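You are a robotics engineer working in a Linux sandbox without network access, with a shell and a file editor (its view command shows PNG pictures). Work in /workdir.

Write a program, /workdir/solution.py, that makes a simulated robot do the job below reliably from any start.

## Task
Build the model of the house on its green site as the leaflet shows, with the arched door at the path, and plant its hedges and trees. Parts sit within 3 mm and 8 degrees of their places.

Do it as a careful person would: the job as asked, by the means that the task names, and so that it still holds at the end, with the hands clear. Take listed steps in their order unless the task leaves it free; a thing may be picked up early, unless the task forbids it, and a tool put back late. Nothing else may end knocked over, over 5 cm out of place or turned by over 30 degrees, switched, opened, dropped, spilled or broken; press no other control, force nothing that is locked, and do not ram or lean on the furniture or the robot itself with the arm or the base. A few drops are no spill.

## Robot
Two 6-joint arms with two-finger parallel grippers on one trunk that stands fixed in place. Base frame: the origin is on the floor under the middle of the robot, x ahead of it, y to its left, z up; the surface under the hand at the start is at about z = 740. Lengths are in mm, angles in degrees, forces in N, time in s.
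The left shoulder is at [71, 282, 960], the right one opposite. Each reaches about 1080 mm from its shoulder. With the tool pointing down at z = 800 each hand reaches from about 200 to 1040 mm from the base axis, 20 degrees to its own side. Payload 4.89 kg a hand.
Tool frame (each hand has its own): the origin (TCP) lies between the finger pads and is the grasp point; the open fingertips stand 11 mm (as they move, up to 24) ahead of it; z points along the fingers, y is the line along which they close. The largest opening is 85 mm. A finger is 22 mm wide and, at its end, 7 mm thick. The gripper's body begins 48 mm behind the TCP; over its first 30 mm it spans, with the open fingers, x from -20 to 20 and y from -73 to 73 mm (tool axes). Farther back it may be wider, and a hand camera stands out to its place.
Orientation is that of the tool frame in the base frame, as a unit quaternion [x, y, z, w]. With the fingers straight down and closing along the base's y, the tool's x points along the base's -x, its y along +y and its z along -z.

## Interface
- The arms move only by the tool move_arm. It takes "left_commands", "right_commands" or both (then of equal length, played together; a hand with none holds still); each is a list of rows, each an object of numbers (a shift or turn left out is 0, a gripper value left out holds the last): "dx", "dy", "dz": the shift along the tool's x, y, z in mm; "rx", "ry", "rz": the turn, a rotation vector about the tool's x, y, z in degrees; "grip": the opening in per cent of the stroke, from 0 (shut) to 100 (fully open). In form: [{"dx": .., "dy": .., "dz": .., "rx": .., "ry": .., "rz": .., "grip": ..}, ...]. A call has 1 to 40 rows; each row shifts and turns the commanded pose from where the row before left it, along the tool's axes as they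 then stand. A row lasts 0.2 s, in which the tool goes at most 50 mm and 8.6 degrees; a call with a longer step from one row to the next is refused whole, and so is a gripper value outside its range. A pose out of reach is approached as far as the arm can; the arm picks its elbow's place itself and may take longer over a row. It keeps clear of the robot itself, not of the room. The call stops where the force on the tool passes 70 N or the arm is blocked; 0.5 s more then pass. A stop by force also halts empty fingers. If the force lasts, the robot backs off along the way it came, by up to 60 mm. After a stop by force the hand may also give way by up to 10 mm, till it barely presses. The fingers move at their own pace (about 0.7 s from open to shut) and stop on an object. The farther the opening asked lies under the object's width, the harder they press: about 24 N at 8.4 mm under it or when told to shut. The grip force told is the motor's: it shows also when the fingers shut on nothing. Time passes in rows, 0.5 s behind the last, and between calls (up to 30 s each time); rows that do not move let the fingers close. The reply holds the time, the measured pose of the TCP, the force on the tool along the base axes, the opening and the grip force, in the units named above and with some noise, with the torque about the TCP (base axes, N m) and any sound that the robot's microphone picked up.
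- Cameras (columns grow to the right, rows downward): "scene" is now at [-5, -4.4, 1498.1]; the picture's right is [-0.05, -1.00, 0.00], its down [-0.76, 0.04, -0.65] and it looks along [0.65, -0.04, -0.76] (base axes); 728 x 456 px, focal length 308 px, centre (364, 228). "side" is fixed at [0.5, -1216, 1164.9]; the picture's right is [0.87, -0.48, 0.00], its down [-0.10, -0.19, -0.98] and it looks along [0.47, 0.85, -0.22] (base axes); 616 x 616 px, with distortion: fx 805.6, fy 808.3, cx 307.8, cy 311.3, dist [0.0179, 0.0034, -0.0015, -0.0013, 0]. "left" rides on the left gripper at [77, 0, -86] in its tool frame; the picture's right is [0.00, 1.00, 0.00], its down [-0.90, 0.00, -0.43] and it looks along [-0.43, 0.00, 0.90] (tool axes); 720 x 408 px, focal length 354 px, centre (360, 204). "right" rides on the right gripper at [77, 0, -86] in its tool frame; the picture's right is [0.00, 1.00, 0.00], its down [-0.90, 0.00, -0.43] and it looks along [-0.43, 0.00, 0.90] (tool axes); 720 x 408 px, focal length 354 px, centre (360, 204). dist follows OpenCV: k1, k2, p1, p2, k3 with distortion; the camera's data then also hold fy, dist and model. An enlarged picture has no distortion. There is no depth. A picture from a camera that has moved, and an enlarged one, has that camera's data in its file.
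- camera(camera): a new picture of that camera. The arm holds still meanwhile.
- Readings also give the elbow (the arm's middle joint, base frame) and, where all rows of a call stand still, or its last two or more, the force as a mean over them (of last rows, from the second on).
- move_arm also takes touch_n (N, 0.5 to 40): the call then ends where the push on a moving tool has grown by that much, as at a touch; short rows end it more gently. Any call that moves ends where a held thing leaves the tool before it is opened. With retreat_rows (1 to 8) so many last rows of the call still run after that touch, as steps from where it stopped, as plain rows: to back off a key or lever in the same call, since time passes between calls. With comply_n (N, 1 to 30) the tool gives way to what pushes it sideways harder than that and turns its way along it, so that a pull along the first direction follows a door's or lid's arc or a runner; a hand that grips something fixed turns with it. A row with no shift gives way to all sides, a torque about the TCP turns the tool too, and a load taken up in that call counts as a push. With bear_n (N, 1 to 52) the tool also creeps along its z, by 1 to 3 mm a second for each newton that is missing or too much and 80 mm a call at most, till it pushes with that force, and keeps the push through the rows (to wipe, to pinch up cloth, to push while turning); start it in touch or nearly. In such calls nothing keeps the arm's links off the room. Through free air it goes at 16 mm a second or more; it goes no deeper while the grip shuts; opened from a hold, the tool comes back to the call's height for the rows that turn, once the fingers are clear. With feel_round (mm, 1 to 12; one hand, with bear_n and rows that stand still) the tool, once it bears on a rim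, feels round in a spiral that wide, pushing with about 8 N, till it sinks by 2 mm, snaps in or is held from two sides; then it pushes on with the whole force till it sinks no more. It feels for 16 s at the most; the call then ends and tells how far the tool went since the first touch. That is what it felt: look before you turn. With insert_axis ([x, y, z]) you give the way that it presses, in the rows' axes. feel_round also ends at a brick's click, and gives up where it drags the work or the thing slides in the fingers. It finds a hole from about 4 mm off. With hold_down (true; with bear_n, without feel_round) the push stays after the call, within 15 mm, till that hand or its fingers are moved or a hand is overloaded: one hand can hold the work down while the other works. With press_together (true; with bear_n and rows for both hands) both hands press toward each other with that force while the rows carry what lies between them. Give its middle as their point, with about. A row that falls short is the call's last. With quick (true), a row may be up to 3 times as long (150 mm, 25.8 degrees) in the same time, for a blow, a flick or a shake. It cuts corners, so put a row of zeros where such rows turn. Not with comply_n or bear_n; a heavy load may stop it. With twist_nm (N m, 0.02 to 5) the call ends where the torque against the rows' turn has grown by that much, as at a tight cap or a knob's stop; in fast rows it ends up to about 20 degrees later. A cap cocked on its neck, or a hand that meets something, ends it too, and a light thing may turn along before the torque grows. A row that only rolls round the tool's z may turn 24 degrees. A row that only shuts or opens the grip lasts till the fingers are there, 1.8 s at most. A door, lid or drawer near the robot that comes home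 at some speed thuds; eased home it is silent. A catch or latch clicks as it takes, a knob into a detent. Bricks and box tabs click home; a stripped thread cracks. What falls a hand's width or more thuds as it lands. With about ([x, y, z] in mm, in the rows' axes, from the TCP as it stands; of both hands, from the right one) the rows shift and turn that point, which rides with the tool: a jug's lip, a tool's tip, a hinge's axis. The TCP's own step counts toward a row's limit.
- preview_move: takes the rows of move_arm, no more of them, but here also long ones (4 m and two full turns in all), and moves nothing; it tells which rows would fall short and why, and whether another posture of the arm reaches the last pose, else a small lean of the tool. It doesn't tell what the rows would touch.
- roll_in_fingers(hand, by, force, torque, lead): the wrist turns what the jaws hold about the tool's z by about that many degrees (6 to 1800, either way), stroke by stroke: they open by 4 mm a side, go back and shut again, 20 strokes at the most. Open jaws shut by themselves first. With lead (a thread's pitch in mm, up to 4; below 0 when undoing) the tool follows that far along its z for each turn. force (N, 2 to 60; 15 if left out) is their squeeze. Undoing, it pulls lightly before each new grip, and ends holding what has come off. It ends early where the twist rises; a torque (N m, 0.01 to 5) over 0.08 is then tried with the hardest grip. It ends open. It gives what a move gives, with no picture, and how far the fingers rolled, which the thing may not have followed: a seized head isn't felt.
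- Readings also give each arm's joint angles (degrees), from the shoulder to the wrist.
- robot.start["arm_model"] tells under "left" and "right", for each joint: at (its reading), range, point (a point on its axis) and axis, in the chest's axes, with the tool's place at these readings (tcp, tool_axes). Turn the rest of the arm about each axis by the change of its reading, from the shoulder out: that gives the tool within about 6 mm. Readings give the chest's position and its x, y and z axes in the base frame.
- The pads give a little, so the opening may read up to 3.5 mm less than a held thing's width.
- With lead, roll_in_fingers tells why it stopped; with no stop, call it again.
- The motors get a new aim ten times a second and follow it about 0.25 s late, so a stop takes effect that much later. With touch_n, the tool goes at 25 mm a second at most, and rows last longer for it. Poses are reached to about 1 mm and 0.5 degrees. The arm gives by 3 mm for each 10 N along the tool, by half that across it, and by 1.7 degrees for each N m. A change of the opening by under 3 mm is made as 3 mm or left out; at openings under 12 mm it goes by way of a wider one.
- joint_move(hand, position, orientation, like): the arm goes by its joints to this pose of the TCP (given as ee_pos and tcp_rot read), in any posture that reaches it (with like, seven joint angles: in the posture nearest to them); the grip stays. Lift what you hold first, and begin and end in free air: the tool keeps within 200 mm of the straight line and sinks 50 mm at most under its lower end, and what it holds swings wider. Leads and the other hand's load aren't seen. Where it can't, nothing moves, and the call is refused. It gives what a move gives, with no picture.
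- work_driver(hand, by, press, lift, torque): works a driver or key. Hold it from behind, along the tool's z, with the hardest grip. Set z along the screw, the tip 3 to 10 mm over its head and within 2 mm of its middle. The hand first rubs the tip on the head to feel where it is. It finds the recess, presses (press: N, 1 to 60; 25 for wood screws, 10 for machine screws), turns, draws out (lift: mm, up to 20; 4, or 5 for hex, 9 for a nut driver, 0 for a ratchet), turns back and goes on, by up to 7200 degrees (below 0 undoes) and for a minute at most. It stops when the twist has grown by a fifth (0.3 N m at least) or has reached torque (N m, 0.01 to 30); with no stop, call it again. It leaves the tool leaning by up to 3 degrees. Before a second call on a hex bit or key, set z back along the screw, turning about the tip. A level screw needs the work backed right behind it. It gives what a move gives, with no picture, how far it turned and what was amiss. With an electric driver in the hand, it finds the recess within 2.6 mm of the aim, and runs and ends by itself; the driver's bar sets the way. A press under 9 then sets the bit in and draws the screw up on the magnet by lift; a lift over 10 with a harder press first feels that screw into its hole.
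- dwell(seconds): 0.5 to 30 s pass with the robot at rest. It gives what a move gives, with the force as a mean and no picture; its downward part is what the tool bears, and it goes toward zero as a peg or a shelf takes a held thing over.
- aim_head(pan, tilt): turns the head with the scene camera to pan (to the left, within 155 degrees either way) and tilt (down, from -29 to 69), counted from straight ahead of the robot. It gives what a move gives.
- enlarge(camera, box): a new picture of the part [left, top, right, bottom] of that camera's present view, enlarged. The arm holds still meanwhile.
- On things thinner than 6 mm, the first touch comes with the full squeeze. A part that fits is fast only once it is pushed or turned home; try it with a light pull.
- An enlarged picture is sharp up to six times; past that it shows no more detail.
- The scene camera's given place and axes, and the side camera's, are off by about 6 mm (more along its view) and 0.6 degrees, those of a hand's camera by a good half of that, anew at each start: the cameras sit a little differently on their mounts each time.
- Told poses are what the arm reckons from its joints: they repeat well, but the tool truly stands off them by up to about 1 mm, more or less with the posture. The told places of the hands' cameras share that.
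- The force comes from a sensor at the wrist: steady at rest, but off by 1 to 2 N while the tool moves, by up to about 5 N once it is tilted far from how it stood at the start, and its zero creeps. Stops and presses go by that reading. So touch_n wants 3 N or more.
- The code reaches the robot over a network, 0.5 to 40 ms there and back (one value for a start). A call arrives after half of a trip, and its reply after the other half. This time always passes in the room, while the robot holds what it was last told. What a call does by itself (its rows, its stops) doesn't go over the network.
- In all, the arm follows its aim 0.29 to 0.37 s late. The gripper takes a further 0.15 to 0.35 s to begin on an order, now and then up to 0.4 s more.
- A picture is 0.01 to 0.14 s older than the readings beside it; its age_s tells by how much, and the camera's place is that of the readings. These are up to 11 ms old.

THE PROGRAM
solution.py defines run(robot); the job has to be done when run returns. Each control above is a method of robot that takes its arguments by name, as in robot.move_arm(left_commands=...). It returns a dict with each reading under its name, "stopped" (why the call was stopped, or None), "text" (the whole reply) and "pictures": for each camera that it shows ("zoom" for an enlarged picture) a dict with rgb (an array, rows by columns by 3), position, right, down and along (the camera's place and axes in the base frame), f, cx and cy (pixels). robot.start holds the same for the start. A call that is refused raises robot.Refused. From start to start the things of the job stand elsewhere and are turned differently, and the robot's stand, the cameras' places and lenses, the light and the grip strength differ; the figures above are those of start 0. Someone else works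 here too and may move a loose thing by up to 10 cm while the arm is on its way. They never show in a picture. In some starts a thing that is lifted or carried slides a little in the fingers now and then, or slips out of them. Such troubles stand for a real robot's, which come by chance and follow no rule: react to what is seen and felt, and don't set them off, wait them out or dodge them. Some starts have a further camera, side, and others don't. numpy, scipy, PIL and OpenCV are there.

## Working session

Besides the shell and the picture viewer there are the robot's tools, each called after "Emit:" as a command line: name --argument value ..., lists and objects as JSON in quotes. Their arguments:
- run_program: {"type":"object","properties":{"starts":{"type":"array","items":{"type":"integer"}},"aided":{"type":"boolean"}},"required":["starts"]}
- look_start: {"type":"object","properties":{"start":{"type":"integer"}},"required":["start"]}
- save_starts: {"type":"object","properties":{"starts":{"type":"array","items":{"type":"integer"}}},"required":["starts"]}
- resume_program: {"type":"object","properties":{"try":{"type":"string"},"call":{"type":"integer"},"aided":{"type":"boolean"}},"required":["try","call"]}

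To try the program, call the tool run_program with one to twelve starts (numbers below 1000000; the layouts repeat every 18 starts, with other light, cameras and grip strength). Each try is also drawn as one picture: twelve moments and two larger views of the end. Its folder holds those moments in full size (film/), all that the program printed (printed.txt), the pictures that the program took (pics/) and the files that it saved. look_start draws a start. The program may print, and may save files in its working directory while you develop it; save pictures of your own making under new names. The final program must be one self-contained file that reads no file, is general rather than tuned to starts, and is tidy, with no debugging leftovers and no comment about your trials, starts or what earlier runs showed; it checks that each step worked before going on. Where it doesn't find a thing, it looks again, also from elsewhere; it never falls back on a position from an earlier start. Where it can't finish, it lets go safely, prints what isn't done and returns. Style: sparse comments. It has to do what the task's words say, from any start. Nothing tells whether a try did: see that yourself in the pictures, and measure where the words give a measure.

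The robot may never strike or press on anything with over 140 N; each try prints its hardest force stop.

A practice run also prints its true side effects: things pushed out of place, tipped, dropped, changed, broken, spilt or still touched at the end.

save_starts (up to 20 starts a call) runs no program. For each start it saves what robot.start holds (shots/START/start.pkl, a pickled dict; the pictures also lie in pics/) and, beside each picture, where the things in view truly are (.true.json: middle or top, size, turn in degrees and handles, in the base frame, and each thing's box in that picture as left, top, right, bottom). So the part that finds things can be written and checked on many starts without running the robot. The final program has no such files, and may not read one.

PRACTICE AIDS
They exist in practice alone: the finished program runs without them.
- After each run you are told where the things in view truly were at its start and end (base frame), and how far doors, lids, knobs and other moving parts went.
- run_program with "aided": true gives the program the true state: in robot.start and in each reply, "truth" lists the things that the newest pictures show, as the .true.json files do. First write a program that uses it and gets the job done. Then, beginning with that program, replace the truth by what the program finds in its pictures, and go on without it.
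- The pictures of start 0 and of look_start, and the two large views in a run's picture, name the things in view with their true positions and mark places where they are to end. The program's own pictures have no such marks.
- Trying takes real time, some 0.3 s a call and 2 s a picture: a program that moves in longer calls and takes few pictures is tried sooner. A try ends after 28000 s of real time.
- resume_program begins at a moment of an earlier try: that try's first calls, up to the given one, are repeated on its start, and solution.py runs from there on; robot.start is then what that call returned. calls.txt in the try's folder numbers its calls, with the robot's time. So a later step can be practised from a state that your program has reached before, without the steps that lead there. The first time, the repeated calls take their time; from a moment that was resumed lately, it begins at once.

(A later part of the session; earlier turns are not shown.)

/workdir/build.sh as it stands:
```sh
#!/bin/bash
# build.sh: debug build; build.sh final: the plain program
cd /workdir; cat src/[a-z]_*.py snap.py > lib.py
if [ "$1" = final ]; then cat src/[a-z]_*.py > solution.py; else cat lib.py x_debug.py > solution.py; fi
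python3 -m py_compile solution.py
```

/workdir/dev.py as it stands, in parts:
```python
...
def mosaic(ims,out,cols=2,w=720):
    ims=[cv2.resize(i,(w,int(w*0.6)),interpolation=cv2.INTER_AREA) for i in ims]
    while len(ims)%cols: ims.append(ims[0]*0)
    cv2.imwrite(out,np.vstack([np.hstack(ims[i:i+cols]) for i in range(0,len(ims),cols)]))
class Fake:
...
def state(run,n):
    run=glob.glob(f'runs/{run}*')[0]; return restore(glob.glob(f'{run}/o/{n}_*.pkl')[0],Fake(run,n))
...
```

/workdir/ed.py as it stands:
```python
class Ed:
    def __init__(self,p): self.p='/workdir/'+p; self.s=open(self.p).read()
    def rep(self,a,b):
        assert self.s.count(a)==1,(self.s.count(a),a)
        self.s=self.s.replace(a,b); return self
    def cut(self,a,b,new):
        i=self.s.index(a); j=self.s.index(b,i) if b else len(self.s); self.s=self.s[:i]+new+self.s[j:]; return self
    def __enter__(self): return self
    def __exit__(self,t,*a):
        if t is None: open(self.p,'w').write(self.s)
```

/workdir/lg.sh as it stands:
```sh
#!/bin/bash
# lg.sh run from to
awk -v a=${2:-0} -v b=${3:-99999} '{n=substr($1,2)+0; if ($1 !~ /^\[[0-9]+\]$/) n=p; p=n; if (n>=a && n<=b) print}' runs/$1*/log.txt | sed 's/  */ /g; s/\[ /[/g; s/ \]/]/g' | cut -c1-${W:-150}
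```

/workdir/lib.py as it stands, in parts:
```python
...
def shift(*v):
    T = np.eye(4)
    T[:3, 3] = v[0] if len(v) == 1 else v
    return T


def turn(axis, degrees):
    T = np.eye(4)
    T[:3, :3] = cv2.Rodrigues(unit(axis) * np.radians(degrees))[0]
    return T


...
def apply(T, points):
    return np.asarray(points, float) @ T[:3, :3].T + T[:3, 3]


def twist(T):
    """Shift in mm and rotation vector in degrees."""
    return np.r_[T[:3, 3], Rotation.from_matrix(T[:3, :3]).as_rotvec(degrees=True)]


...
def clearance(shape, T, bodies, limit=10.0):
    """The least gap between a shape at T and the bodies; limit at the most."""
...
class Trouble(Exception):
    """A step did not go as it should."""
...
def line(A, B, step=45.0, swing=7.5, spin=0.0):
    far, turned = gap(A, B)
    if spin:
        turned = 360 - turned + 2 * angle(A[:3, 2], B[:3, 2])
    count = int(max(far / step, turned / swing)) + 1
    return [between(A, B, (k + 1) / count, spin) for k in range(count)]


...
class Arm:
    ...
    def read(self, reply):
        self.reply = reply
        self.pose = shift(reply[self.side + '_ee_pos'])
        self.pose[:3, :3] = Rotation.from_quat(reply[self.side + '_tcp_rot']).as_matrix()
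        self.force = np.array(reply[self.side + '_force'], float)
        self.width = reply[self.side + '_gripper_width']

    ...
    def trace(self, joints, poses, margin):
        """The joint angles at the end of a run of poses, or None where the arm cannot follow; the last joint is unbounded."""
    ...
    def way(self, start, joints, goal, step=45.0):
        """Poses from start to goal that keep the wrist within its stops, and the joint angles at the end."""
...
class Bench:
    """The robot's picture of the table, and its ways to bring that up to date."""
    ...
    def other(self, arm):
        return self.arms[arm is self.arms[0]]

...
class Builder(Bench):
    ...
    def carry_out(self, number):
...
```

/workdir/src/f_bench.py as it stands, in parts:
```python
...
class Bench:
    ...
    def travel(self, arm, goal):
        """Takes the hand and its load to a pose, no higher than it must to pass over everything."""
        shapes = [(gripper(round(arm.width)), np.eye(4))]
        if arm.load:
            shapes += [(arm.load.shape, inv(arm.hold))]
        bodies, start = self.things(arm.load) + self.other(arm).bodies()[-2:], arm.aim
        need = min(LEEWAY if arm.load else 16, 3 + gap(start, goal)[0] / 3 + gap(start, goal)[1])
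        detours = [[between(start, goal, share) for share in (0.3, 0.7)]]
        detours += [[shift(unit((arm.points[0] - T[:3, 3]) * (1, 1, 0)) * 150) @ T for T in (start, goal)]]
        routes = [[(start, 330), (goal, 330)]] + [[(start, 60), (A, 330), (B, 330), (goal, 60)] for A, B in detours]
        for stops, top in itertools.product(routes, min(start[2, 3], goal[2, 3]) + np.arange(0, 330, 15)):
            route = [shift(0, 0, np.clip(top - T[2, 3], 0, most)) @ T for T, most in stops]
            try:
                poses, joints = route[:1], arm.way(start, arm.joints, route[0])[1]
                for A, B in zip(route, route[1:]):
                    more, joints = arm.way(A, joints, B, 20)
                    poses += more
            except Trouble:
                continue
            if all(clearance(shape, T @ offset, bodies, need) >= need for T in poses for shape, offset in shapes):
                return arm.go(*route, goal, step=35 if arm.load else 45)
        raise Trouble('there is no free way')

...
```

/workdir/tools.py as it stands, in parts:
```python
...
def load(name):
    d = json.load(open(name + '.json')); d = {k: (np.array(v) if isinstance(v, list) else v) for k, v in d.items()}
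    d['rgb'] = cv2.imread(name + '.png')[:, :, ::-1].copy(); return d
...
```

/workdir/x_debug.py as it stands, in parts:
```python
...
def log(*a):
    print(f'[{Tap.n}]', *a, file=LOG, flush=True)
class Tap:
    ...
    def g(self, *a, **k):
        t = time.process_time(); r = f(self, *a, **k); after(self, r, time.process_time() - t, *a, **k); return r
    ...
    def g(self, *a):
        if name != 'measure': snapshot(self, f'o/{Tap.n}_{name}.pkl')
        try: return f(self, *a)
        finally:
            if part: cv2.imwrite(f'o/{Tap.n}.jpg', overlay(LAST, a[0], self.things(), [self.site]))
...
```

View /workdir/v/a.jpg

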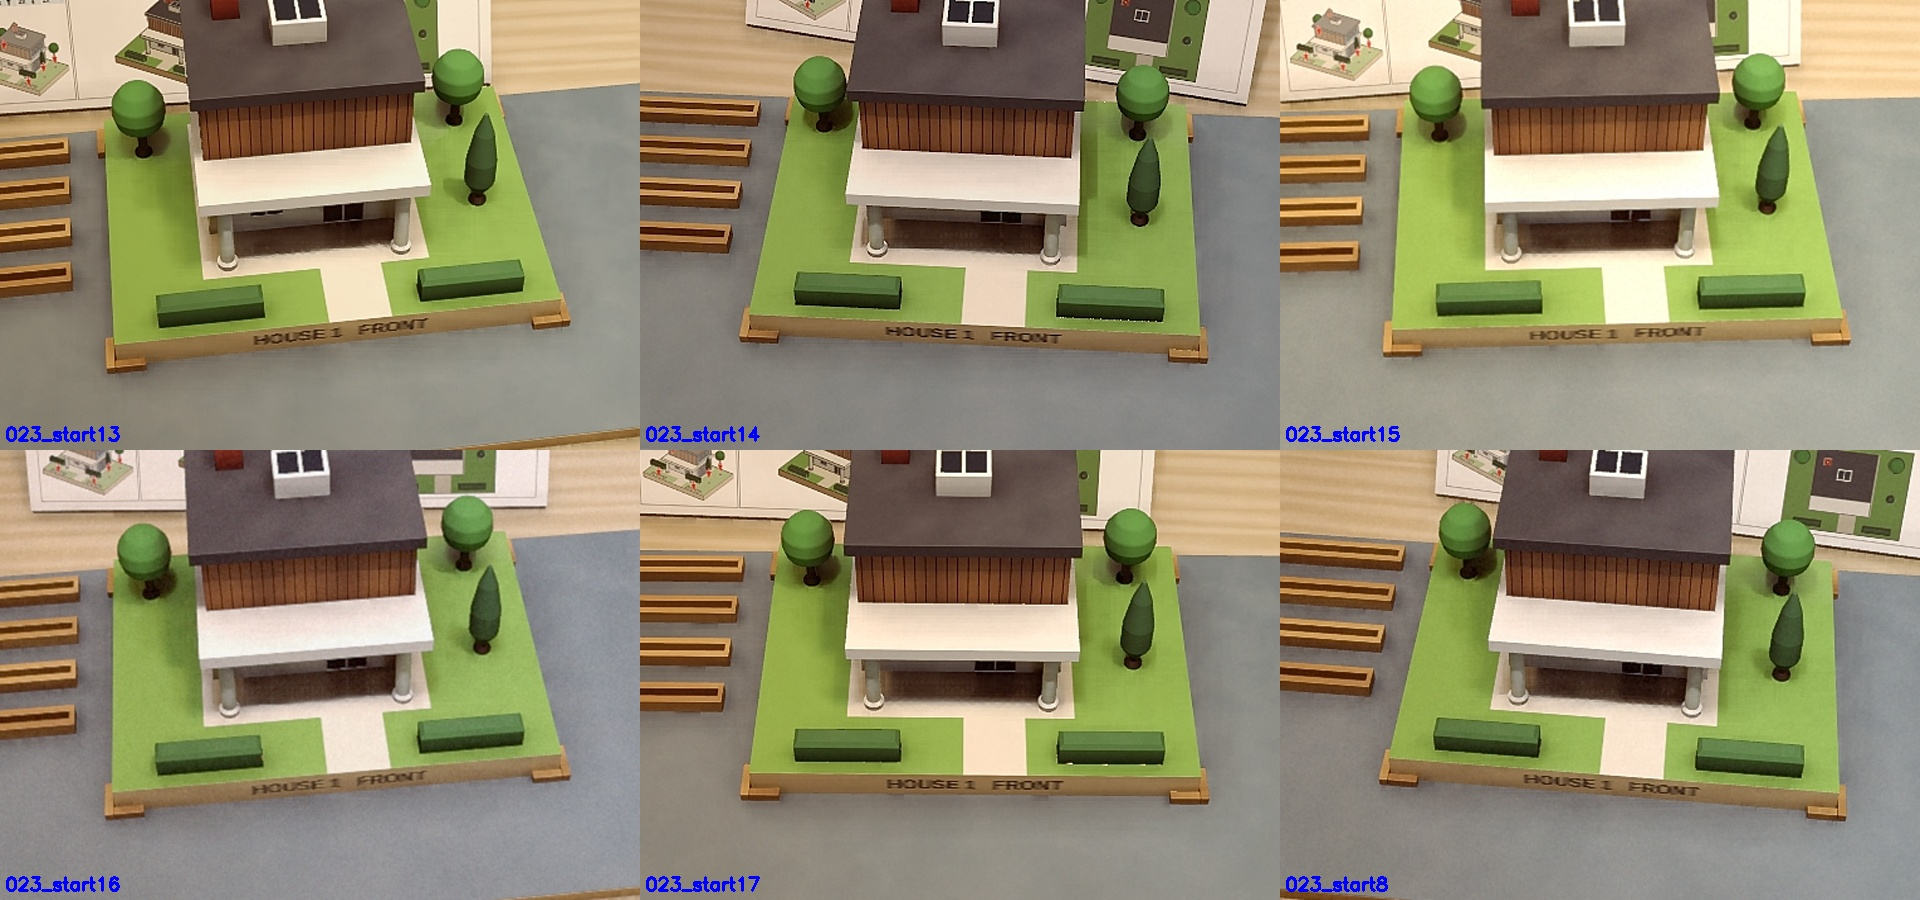

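```bash
cd /workdir && W=150 ./lg.sh 023_start13 | grep -E "CAL"; W=170 ./lg.sh 023_start13 285 304 | grep -vE "grip|plan"; W=170 ./lg.sh 023_start13 452 466 | grep -vE "grip|plan"; python3 - <<'E'
import pickle,re
for s in (13,17,16):
    f=open(f'/workdir/runs/023_start{s}/replies.pkl','rb');n=-1;last={};out=[]
    while True:
        try: r=pickle.load(f)
        except EOFError: break
        n+=1
        for t in r.get('truth') or []:
            if t['name'] in('canopy floor','flat roof') and abs(t['centre'][2]-(852 if t['name'][0]=='c' else 900))<2:
                k=tuple(int(v) for v in t['centre'][:2])
                if k!=last.get(t['name']): out.append(f"{n}{t['name'][0]}{k[0]},{k[1]}")
                last[t['name']]=k
    print(s,*out); print(re.findall(r'\[(\d+)\] DONE (\d+)',open(f'/workdir/runs/023_start{s}/log.txt').read())[8:15])
E
```

```text
[26] CAL 6s [749.01, -100.47, 773.36, 0.0, 0.02, 0.06] easel [121.7 53.2 -13.7 0.1 0.1 -2.7] [4. 0.3 12.1 -0.5 0.5 -0.3] [6.4 -2. -0.4 -0. -0.4 -0.] [
[286] send r 3 miss [-0.4 0. -0.3] [-0.2 0.2 0.] F [0. 0.2 -0.1] T [-4 -2 0] w 32.5 
[287] send r 15 6 miss [-0. -0.1 -0.2] [0.3 0.1 0.] F [-0.4 0.2 0.3] T [-4 -4 0] w 32.5 
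[288] send r 1 miss [0.1 -0.1 0.1] [0.3 0.1 0.] F [-0.1 0.2 0.1] T [-4 1 0] w 32.5 
[290] send r 8 miss [-0. 0.1 0.1] [0.3 0.1 0.] F [0.5 0.3 -2.] T [-4 4 -2] w 22.0 
[291] send r 18 miss [-0.5 0.3 0.5] [0.2 -0. 0.1] F [-0.2 0.6 -1.6] T [-11 -6 2] w 22.0 
[294] measure 0.95/0.86 3 [-1.1 0.3 85.3 0. 0.1 -0.] [-1. -0.2 -0.8 0.]
[294] in hand [0.5 -0. -0.1 0.2 0.1 0.1] 
[295] send r 7 10 miss [-0.1 -0.4 0.4] [0. 0.1 -0.] F [0. 0.4 -1.3] T [-8 -3 0] w 22.0 
[296] send r 4 7 miss [-0.2 -0.5 0.4] [0. 0.1 -0.] F [0.2 0.2 -1.2] T [-4 -1 1] w 22.0 
[297] send r 2 8 miss [-0. -0.5 1.5] [-0.1 0.1 -0.] F [-0.1 0.8 0.1] T [-15 -3 -1] w 22.0 
[300] measure 0.95/0.85 3 [0. -0.7 52.5 -0. 0. -0.] [-0.9 -0.2 -0.6 0.]
[300] in hand [-0.1 -0.1 0.2 -0.1 -0. 0.] 
[302] send r 8 miss [-0.3 -0.4 1.] [-0.1 0.1 -0.] F [0.1 0.5 -0.3] T [-7 -3 -2] w 30.4 
[453] measure 0.92/0.74 3 [-0.6 1.3 142.7 0.2 -0.3 -0.1] [-0.2 0.2 52.8 0. 0.1 -0.] [-0.6 -0.3 -0.4 0.]
[453] in hand [-0. 0.5 -1. 0.1 -0.4 -0.1] 
[454] send r 7 10 miss [0.2 -0.2 -0.5] [0.2 -0.4 -0.] F [-0.1 0.8 -0.8] T [-13 -3 2] w 28.1 
[455] send r 4 7 miss [0.1 -0.2 -0.2] [0.2 -0.4 -0.] F [0.2 0.4 -1.1] T [-7 -2 0] w 28.1 
[456] send r 2 8 miss [0.1 0. 1.8] [0. -0.1 0.] F [-0.1 -0.2 3.2] T [-7 19 0] w 28.1 
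[459] measure 0.92/0.73 3 [-0.3 0.2 110.3 -0.1 0.1 -0.2] [-0.3 0.3 52.8 0.1 0. 0.] [-1.2 -0.3 0.1 0.]
[459] in hand [-0.2 0.3 -0.2 -0.2 0.1 0.2] 
[461] send r 8 miss [-0.2 -0. -0.4] [0. -0.1 0.] F [0.2 0.8 -0.7] T [-11 -1 0] w 36.5 
[464] measure 0.93/0.78 3 [0.3 0.1 109.9 0. 0. -0.] [-0.3 0.3 52.7 0. 0.1 0.] [-0.7 -0.4 -0.2 0.]
[464] DONE 13 [0.4 0.1]
[464] STEP 14 chimney
[465] send r 12 miss [1. -0.6 -1.2] [-0. 0.1 0.1] F [-0.4 1.1 -0.3] T [-9 -5 -7] w 36.5 
13 297c732,-101 325c732,-102 327c732,-100 354c731,-100 358c732,-100 362c732,-101 384c732,-100 388c731,-100 389c732,-100 392c731,-101 396c731,-100 422c732,-100 423c732,-99 424c731,-100 426c732,-100 455f750,-100 487f750,-101 514f750,-100 672c734,-100 672f752,-100 697c733,-100
[('305', '8'), ('335', '9'), ('366', '10'), ('400', '11'), ('434', '12'), ('464', '13'), ('491', '14')]
17 312c681,0 341c681,1 343c681,0 369c680,0 371c680,-1 373c681,-1 377c682,-1 415c681,-1 445c682,-1 463c682,-2 520c682,-1 520f700,-1 674c681,-1
[('320', '8'), ('351', '9'), ('381', '10'), ('419', '11'), ('472', '12'), ('528', '13'), ('555', '14')]
16 301c683,-51 329c681,-51 331c682,-51 333c682,-50 359c681,-50 360c680,-51 361c682,-51 362c681,-51 367c682,-51 394c681,-52 395c682,-52 397c682,-51 428c682,-50 429c682,-51 460f698,-50 461f699,-50 465c681,-51 487f698,-50 488c682,-51 492c681,-51 533f699,-50
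[('310', '8'), ('341', '9'), ('371', '10'), ('405', '11'), ('439', '12'), ('469', '13'), ('496', '14')]
```

```bash
cd /workdir && cat > t.py <<'E'
from dev import *
import re
_tr=Bench.travel
class Out(Exception): pass
def tr(self,arm,goal):
    try: return _tr(self,arm,goal)
    except Trouble:
        print(arm.side,twist(arm.aim),twist(goal),arm.joints, self.other(arm).pose[:3,3], self.site.T[:3,3])
        print('goal joints',arm.trace(arm.zero,line(arm.zero_pose,goal,250,60),-20))
        for z in range(0,240,40):
            print(z,arm.trace(arm.joints,line(arm.aim,shift(0,0,z)@arm.aim),6),arm.trace(arm.zero,line(arm.zero_pose,shift(0,0,z)@goal,250,60),6))
        raise Out
Bench.travel=tr
for run in ('023_start13','023_start8'):
    n=int(re.findall(r'\[(\d+)\] STEP 16 ',open(f'runs/{run}/log.txt').read())[0])
    b=state(run,n)
    try: b.carry_out(16)
    except Out: pass
E
python3 t.py
```

```text
right [ 753.32 -517.65  851.42  -63.54  153.07    8.08] [783.31  13.77 859.87 101.95 133.01 -13.44] [-24.   34.1  93.2 133.   76.  -68.4] [ 601.6  305.8 1126.8] [ 749.01 -100.47  773.36]
goal joints [ 26.02  59.81  41.28  98.03 104.66 101.35]
0 [-24.   34.1  93.2 133.   76.  -68.4] [ 26.02  59.81  41.28  98.03 104.66 101.35]
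40 [-23.97  30.97  91.39 128.08  75.98 -68.34] [ 26.02  58.49  37.93  93.38 104.66 101.34]
80 [-23.97  28.29  88.99 122.99  75.98 -68.34] [ 26.02  57.98  33.04  87.98 104.66 101.34]
120 [-23.97  26.05  86.03 117.79  75.98 -68.34] [ 26.02  58.38  26.41  81.76 104.66 101.34]
160 [-23.97  24.25  82.5  112.46  75.98 -68.34] None
200 [-23.97  22.93  78.38 107.03  75.98 -68.34] None
left [ 624.52 -361.59  849.96   93.8   122.38  -25.55] [732.57 165.67 858.65  76.36 132.3  -20.45] [ 42.1  64.   45.4 135.3  73.9 -29.3] [ 557.  -344.2 1106.7] [699.78  49.86 772.99]
goal joints [  1.48  34.01 100.03 150.78  64.72 -54.71]
0 [ 42.18  63.88  45.7  135.52  73.96 -29.03] [  1.48  34.01 100.03 150.78  64.72 -54.71]
40 [ 42.18  61.56  44.23 131.73  73.96 -29.03] [  1.48  30.39  98.64 145.77  64.72 -54.71]
80 [ 42.18  59.68  41.9  127.53  73.96 -29.03] [  1.48  27.15  96.7  140.6   64.72 -54.71]
120 [ 42.18  58.34  38.59 122.87  73.96 -29.03] [  1.48  24.34  94.22 135.31  64.72 -54.71]
160 [ 42.18  57.65  34.05 117.64  73.96 -29.03] [  1.48  21.99  91.2  129.93  64.72 -54.71]
200 [ 42.18  57.89  27.74 111.58  73.96 -29.03] [  1.48  20.1   87.63 124.47  64.72 -54.71]
```

```bash
cd /workdir && python3 - <<'E'
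from ed import Ed
with Ed('src/f_bench.py') as e:
    e.cut('''        detours = [[between''','''        raise Trouble('there is no free way')''','''
        def passable(route):
            try:
                poses, joints = route[:1], arm.way(start, arm.joints, route[0])[1]
                for A, B in zip(route, route[1:]):
                    more, joints = arm.way(A, joints, B, 20)
                    poses += more
            except Trouble:
                return False
            return all(clearance(shape, T @ offset, bodies, need) >= need for T in poses for shape, offset in shapes)

        def climbs(T, top, asides):
            rise = max(0, top - T[2, 3])
            ways = ([shift(0, 0, min(rise, 60) if aside.any() else rise) @ T, shift(aside + rise * Z) @ T] for aside in asides)
            return filter(passable, ways)

        ring = [apply(turn(Z, yaw), 110 * X) for yaw in range(0, 360, 45)]
        for asides, top in itertools.product(([0 * X], [0 * X] + ring), min(start[2, 3], goal[2, 3]) + np.arange(0, 330, 15)):
            for up, down in itertools.product(climbs(start, top, asides), climbs(goal, top, asides)):
                if passable(up + down[::-1]):
                    return arm.go(*up, *down[::-1], goal, step=35 if arm.load else 45)
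''')
E
./build.sh; cat > t.py <<'E'
from dev import *
import re
_go=Arm.go
class Out(Exception): pass
def go(self,*goals,step=45):
    global t
    print(self.side,round(time.time()-t,1),*[g[:3,3].round() for g in goals])
    if self.load: raise Out
    _go(self,*goals,step=step)
Arm.go=go
_tr=Bench.travel
def tr(self,arm,goal):
    global t; t=time.time(); return _tr(self,arm,goal)
Bench.travel=tr
for run,k in (('023_start13',0),('023_start13',1),('023_start8',0)):
    n=int(re.findall(r'\[(\d+)\] STEP 16 ',open(f'runs/{run}/log.txt').read())[k])
    b=state(run,n)
    try: b.carry_out(16)
    except Out: pass
E
python3 t.py;  W=170 ./lg.sh 023_start13 661 690 | grep -vE "grip"
```

```text
right 0.0 [ 690. -236.  875.] [ 690. -236.  875.] [ 741. -528.  875.] [ 741. -528.  875.] [ 741. -528.  875.]
right 0.0 [ 741. -528.  874.] [ 741. -528.  874.] [ 742. -529.  874.] [ 742. -529.  874.] [ 742. -529.  874.]
[661] SURVEY 1s missing []
[661] STEP 18 hedge
[661] relay 0s right 21.1 [22. -0. 9.5] w16 stance 0.0 t65 o32 [-141.2 -272.3 34.3]
[661] plan 3s left 29.2 [-20.8 4.3 12.] w24 stance 9.3 t15 o34
[662] send l 11 miss [-0.4 -0.4 0.3] [-0. 0.1 0.1] F [-0.4 -0.3 -0.4] T [0 -5 3] w 85.3 
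[665] inspect 1s [-118.3 75.4 7.2 68.9 65.6 68.2] [-0.4 -0.8 -0.9 90.]
[665] relay 0s right 21.1 [22. -0. 9.5] w16 stance 0.0 t65 o32 [-141.2 -272.3 34.3]
[665] plan 3s left 25.9 [-21.6 1.6 12.] w24 stance 3.5 t15 o34
[667] send l 3 miss [0. -0.1 -0.1] [0.2 0.2 0.2] F [-0.2 -0.3 -0.6] T [-1 -3 3] w 34.5 
[668] send l 15 6 miss [-0.5 0. -0.3] [-0.2 -0.1 -0.3] F [-0.3 -0.4 0.2] T [5 -3 3] w 34.5 
[669] send l 1 miss [-0.6 0. -0.1] [-0.3 -0.2 -0.3] F [-0.3 -0.4 0.2] T [4 -4 2] w 34.5 
[671] send l 8 miss [-0.1 -0.1 -0.3] [-0.3 -0.2 -0.3] F [-0.4 -0.3 -1.4] T [-2 -5 3] w 24.1 
[671] relay 0s right 21.1 [22. -0. 9.5] w16 stance 0.0 t65 o32 [-141.2 -272.3 34.3]
[672] send l 26 miss [-1.9 0.6 0.8] [-0.2 -0.3 -0.3] F [-0.4 -0.8 -0.6] T [7 -5 4] w 24.1 
[675] measure 0.72/0.83 3 [-122. -238.8 26. 13. 87.6 -142.] [-0.9 -1.1 -0.2 67.]
[675] in hand [-0.7 -0.1 -0.7 -1.4 0.6 0.7] 
[676] send r 12 miss [-0.2 -0. 0.2] [-0.1 0.1 -0.1] F [-1. 1.7 -2.] T [17 -6 -9] w 85.3 
[679] measure 0.81/0.77 3 [-121.6 -238.9 25.5 13.1 87.1 -142.4] [-0.5 -1.2 -0.6 67.]
[679] in hand [0.4 -0.2 0.4 -0.4 -0.1 0.2] 
[681] send r 3 miss [-0.2 -0.2 0.2] [0.3 -0. 0.2] F [-1. 1.8 -1.9] T [16 -6 -7] w 31.9 
[682] send r 16 6 miss [0.3 0.9 -1.] [-0.2 0. 0.2] F [-1.2 1.3 -2.1] T [20 -9 -11] w 31.9 
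[683] send r 1 miss [0.2 0.7 -0.8] [-0.2 0.1 0.3] F [-1.1 1.2 -2.2] T [22 -8 -9] w 31.9 
[686] send l 8 miss [-0.3 -0.1 -0.1] [-0.2 -0.1 -0.2] F [-0.4 -1.2 -1.] T [7 -5 4] w 36.0 
[687] send l 17 miss [1.1 -0.2 -0.2] [0.1 -0. -0.2] F [-0.7 -1.1 -1.2] T [4 -12 11] w 36.0 
[689] send r 29 miss [-0. 0.6 -2.8] [-0.4 -0.3 0.1] F [0.1 0.5 -0.3] T [-8 -1 0] w 15.9 Traceback (most recent call last):
  File "/workdir/t.py", line 18, in <module>
    try: b.carry_out(16)
         ~~~~~~~~~~~^^^^
  File "/workdir/lib.py", line 2076, in carry_out
    arm = self.deliver(self.pick(part, ideal), lambda: self.place(number), support, ideal)
  File "/workdir/lib.py", line 2003, in deliver
    arm, stance = self.hover(arm, place, support)
                  ~~~~~~~~~~^^^^^^^^^^^^^^^^^^^^^
  File "/workdir/lib.py", line 1992, in hover
    self.travel(arm, T)
    ~~~~~~~~~~~^^^^^^^^
  File "/workdir/t.py", line 13, in tr
    global t; t=time.time(); return _tr(self,arm,goal)
                                    ~~~^^^^^^^^^^^^^^^
  File "/workdir/lib.py", line 1485, in travel
    raise Trouble('there is no free way')
lib.Trouble: there is no free way
```

```bash
cd /workdir && python3 - <<'E'
from ed import Ed
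with Ed('src/f_bench.py') as e:
    e.cut('''
        def passable(route):''','''        raise Trouble('there is no free way')''','''
        def least(poses, limit):
            return min(clearance(shape, T @ offset, bodies, limit) for T in poses for shape, offset in shapes)

        def legs(route):
            """The poses of each leg of a route from the start, if the arm can follow it."""
            out, joints = [], arm.joints
            with suppress(Trouble):
                for A, B in zip([start] + route, route):
                    poses, joints = arm.way(A, joints, B, 20)
                    out.append([A] + poses)
                return out

        def climbs(T, top, ways):
            """Ways up from T, first straight and then aside, that bring the hand no closer to things than need be."""
            rise = max(0, top - T[2, 3])
            for straight, aside in ways:
                low, high = shift(0, 0, min(rise, straight)) @ T, shift(aside + rise * Z) @ T
                stages = (T, low, least([T], 5) - 1), (low, high, least([low], need + 1) - 1)
                if all(least(line(A, B, 15), limit) >= limit for A, B, limit in stages) and legs([high]):
                    yield [low, high]

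        upward = [(330, 0 * X)]
        aslant = [(straight, apply(turn(Z, yaw), 110 * X)) for straight in (60, 0) for yaw in range(0, 360, 45)]
        for ways, top in itertools.product((upward, upward + aslant), min(start[2, 3], goal[2, 3]) + np.arange(0, 330, 15)):
            ups, downs = ([way for way in climbs(T, top, ways) if least(way[1:], need) >= need] for T in (start, goal))
            for up, down in itertools.product(ups[:5], downs[:5]):
                route = up + down[::-1] + [goal]
                if (poses := legs(route)) and least(poses[2], need) >= need:
                    return arm.go(*route, step=35 if arm.load else 45)
''')
E
./build.sh; cat >> t.py <<'E'
b=state('023_start13',661)
try: b.carry_out(18)
except Out: pass
E
python3 t.py
```

```text
right 0.0 [ 690. -236.  875.] [ 690. -236.  875.] [ 741. -528.  875.] [ 741. -528.  875.] [ 741. -528.  875.]
right 0.0 [ 741. -528.  874.] [ 741. -528.  874.] [ 742. -529.  874.] [ 742. -529.  874.] [ 742. -529.  874.]
right 18.7 [ 753. -518.  986.] [ 753. -518.  986.] [673.  14. 986.] [783.  14. 920.] [783.  14. 860.]
right 0.0 [ 601. -483. 1126.] [ 601. -483. 1126.] [ 763. -477.  870.] [ 763. -477.  870.] [ 763. -477.  870.]
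right 0.0 [ 763. -477.  871.] [ 763. -477.  871.] [ 764. -477.  871.] [ 764. -477.  871.] [ 764. -477.  871.]
right 20.6 [ 769. -463.  998.] [ 769. -463.  998.] [673.  14. 998.] [783.  14. 920.] [783.  14. 860.]
right 0.1 [641. -85. 889.] [641. -85. 889.] [ 557. -345. 1106.] [ 557. -345. 1106.] [ 557. -345. 1106.]
left 0.1 [ 556.  443. 1105.] [ 556.  443. 1105.] [ 615. -332.  867.] [ 615. -332.  867.] [ 615. -332.  867.]
left 0.0 [ 614. -332.  867.] [ 614. -332.  867.] [ 617. -332.  867.] [ 617. -332.  867.] [ 617. -332.  867.]
left 25.0 [ 625. -362.  910.] [ 702. -284.  985.] [843. 166. 985.] [733. 166. 919.] [733. 166. 859.]
left 0.0 [ 601.  306. 1127.] [ 601.  306. 1127.] [641.  17. 859.] [641.  17. 859.] [641.  17. 859.]
left 0.0 [641.  16. 859.] [641.  16. 859.] [642.  18. 861.] [642.  18. 861.] [642.  18. 861.]
left 3.9 [643.   2. 838.] [565.  80. 844.] [ 541. -339.  844.] [ 651. -339.  844.] [ 651. -339.  829.]
```

```bash
cd /workdir && W=170 ./lg.sh 023_start14 628 655 | cut -c1-130; W=170 ./lg.sh 020_start11 687 712 | cut -c1-130; ls runs/023_start14/o | grep -E "^6[34].*jpg"
```

```text
[628] measure 0.91/0.74 3 [-126.8 74.9 -5.9 0.2 -0.2 -90.] [0. -0.8 -1. 0.]
[628] DONE 18 [0.2 0.3]
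[628] STEP 19 hedge
[628] plan 1s right 14.7 [0. 0. 9.5] w16 stance 0.1 t3 o26
[629] send l 14 miss [1.6 0. 0.6] [0.3 0.2 -0.2] F [0. 1. 1.3] T [-1 2 -4] w 23.9 
[630] grip 85 85.1 [-0.2 0.9 1.7] 
[631] send r 11 miss [-0.6 -0.3 -0.5] [-0.2 0. 0.2] F [-0.2 -0.3 0.5] T [6 -2 3] w 85.1 
[634] inspect 1s [-194.3 -117.1 -21.6 -2.3 -1.5 73.5] [-68. -192.6 -16.7 0.]
[634] plan 1s right 14.4 [0. 0. 9.5] w16 stance -0.3 t3 o26
[635] grip 26 26.0 [-0.1 -0.3 0.7] 
[636] send r 3 miss [0.2 -0.8 -0.6] [-0.1 -0. 0.1] F [0.2 -0.5 0.6] T [8 3 1] w 26.0 
[637] send r 15 6 miss [-0.3 -0.1 -0.8] [-0.1 0.1 -0.4] F [0. -0.4 0.3] T [3 2 -1] w 26.0 
[638] send r 1 miss [-0.3 -0. -0.6] [-0.1 -0. -0.4] F [-0.1 -0.2 0.7] T [1 2 -1] w 26.0 
[639] grip 0 0.0 [0.1 -0.1 0.6] 
[640] grip 26 26.0 [0.2 -0.1 0.1] 
[641] send r 8 miss [-0.3 -0.1 0.] [-0.1 -0. -0.4] F [0. -0.4 0.] T [3 1 0] w 26.0 
[641] TROUBLE the grip missed
[642] send r 10 20 miss [-0.6 -0.2 0.3] [-0.1 -0. -0.4] F [0.4 -0.3 0.2] T [2 6 -3] w 26.0 
[643] send r 10 miss [-1.2 0.1 -0.1] [0. 0.1 -0.1] F [-1.8 -0.1 1.4] T [-10 -19 -10] w 26.0 
[644] grip 85 85.1 [-2. 0.2 1.4] 
[647] SURVEY 6s missing []
[647] STEP 19 hedge
[647] plan 1s left 16.2 [0. 0. 9.5] w16 stance 0.2 t2 o26
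[648] send l 16 miss [0.2 -1. 1.5] [-0.1 0.1 0.] F [-0.5 0.1 0.3] T [2 -10 0] w 85.1 
[651] inspect 1s [-169.3 -172.4 -21.7 -2.6 -2.1 75.4] [-43.1 -248. -16.8 0.]
[651] plan 1s left 15.8 [0. 0. 9.5] w16 stance -0.3 t3 o26
[652] grip 26 26.0 [-0.5 -0.2 0.4] 
[653] send l 3 miss [0.7 -0. 1.2] [-0.2 0.1 0.1] F [-0.2 0.4 0.5] T [-2 -5 -1] w 26.0 
[654] send l 16 6 miss [0.9 0.1 0.2] [-0.1 -0.3 0.1] F [-0.2 0.4 0.8] T [-1 -5 1] w 26.0 
[655] send l 1 miss [0.9 0.2 0.4] [-0.1 -0.3 0.1] F [-0.6 0.3 0.7] T [1 -10 1] w 26.0 
[687] measure 0.96/0.88 3 [-127. 75.3 -6.1 -0.2 0.1 90.1] [0.1 0.7 -0.6 0.]
[687] DONE 18 [0.4 0.2]
[687] STEP 19 hedge
[687] plan 1s right 15.4 [0. 0. 9.5] w16 stance 0.5 t0 o26
[688] send l 12 miss [-0.8 -0.3 -0.3] [0. -0.3 -0.] F [-1.7 -0.8 -3.] T [-13 -28 5] w 78.7 
[689] grip 85 85.1 [-1.5 -0.7 -2.8] 
[690] send r 13 miss [0.9 -0.3 -0.3] [-0.1 -0.2 -0.2] F [0.4 0.3 0.4] T [-5 8 -1] w 85.1 
[693] inspect 1s [-229. -111. -21.9 -0.3 0.2 -3.] [-102.1 -185.4 -16.4 0.]
[693] plan 1s right 14.6 [0. 0. 9.5] w16 stance -0.3 t0 o26
[694] grip 26 25.9 [0.6 0.4 0.5] 
[695] send r 3 miss [-0.4 -0.3 0.1] [-0.1 -0.1 -0.2] F [0.5 0.5 0.2] T [-9 9 -1] w 25.9 
[696] send r 16 6 miss [-0. -0.5 10.8] [-0.1 0.1 0.3] F [0.1 0.5 0.4] T [-9 2 -2] w 25.9 STOP the force on the tool changed by as 
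[697] grip 26 25.9 [-0.3 0.9 0.2] 
[698] send r 7 miss [-0.3 1. 0.2] [-0.1 -0.1 -0.2] F [0.2 0.6 -0.3] T [-9 6 -2] w 25.9 
[698] TROUBLE the fingers met something
[699] send r 10 20 miss [-0.4 0.7 0.1] [-0.1 -0.1 -0.2] F [-0.1 0.3 0.2] T [-4 1 0] w 25.9 
[700] send r 13 miss [-0.3 0. -0.3] [0.2 -0.2 -0.2] F [-0.5 2.2 1.4] T [-35 -1 -13] w 25.9 
[701] grip 85 85.1 [-0.3 1.9 1.2] 
[704] SURVEY 6s missing []
[704] STEP 19 hedge
[704] plan 1s right 15.7 [0. 0. 9.5] w16 stance 0.5 t3 o26
[705] send r 14 miss [-1. 0.4 0.1] [-0.1 0.1 0.2] F [0. 0.3 0.7] T [-3 1 -1] w 85.1 
[708] inspect 1s [-199.2 -116.1 -21.8 0.1 -0. -5.1] [-72.3 -190.6 -16.4 0.]
[708] plan 1s right 14.8 [0. 0. 9.5] w16 stance -0.3 t0 o26
[709] grip 26 26.4 [0.3 0.4 0.4] 
[710] send r 3 miss [0. 0.2 0.6] [0.2 0.2 -0.5] F [0.3 0.8 0.] T [-14 7 -1] w 26.4 
[711] send r 16 6 miss [-0.9 -0.4 -0.7] [0.2 0.2 0.] F [0.2 0.7 1.2] T [-12 6 0] w 26.4 
[712] send r 1 miss [-0.8 -0.4 -0.4] [0.2 0.2 0.] F [0.1 0.8 1.3] T [-13 4 -1] w 26.4 
634.jpg
```

```bash
cd /workdir && python3 - <<'E'
import pickle
f=open('/workdir/runs/020_start8/replies.pkl','rb');n=-1;last=None
while True:
    try: r=pickle.load(f)
    except EOFError: break
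    n+=1
    for t in r.get('truth') or []:
        if t['name']=='short slatted wall' and n>400:
            k=t['tilt']//10
            if k!=last: print(n,t if last is None else (t['centre'],t['tilt'],t['yaw']))
            last=k
E
W=170 ./lg.sh 020_start8 404 450 | grep -vE "grip|send"; python3 - <<'E'
from dev import *
f=Fake('runs/020_start8',0)
print([ (n,list(f.R[n]['pictures'])) for n in f.files if 420<n<447][::-1])
ims=[cv2.imread(f.files[n]) for n in sorted(f.files) if 424<n<446][:9]
mosaic([(255*(i/255.)**0.7).astype(np.uint8) for i in ims],'v/a.jpg',3,640)
E
```

```text
401 {'name': 'short slatted wall', 'centre': [677.0, 434.0, 782.0], 'size': [95.0, 6.0, 54.0], 'yaw': -90.0, 'tilt': 0, 'foot_top_z': [755.0, 809.0]}
410 ([715.0, 233.0, 771.0], 84, 138.0)
435 ([660.0, -201.0, 803.0], 66, -140.0)
452 ([701.0, 115.0, 942.0], 0, -180.0)
461 ([699.0, 122.0, 874.0], 12, -179.0)
464 ([699.0, 118.0, 867.0], 2, -179.0)
[410] TROUBLE it slipped out of the fingers
[420] HUNT 56s short slatted wall missing 0 (array([15.1, 182.5, -3.2]), 84, array([-0.3, -0.6, -1.1, 84.]))
[423] SURVEY 2s missing []
[423] STEP 12 short slatted wall
[423] relay 0s right 10.1 [-3.6 0. 27.5] w6 stance 0.0 t65 o22 [-27.5 -268.1 40.1]
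[423] plan 3s left 34.4 [-30. 1.7 27.] w54 stance 10.2 t8 o64
[427] inspect 1s [32.9 202.5 -5.9 78. -34.3 -30.] [-0.5 -0.5 -1. 84.]
[427] relay 0s right 10.1 [-3.6 0. 27.5] w6 stance 0.0 t65 o22 [-27.5 -268.1 40.1]
[427] plan 3s left 32.4 [-30. 1.7 27.] w54 stance 8.1 t8 o64
[433] relay 0s right 9.6 [-3.6 0. 27.5] w6 stance 0.0 t65 o22 [-27.5 -268.1 40.1]
[438] measure 0.96/0.62 3 [-56.6 -232.9 17.8 -34. 77.1 -123.7] [-0.3 -0.4 -1.1 66.]
[438] in hand [-0.6 0.6 0.1 -0.3 1.8 -0.1]
[442] measure 0.96/0.51 3 [-57.2 -232.9 18.6 -34.1 76.8 -123.8] [-0.8 -0.3 -0.3 66.]
[442] in hand [-0.4 -0.2 -0.9 -0.2 0. -0.1]
[(421, ['zoom']), (422, ['zoom']), (423, ['zoom']), (425, ['zoom']), (426, ['zoom']), (427, ['left']), (436, ['zoom']), (437, ['zoom']), (438, ['left']), (440, ['zoom']), (441, ['zoom']), (442, ['left'])]
```

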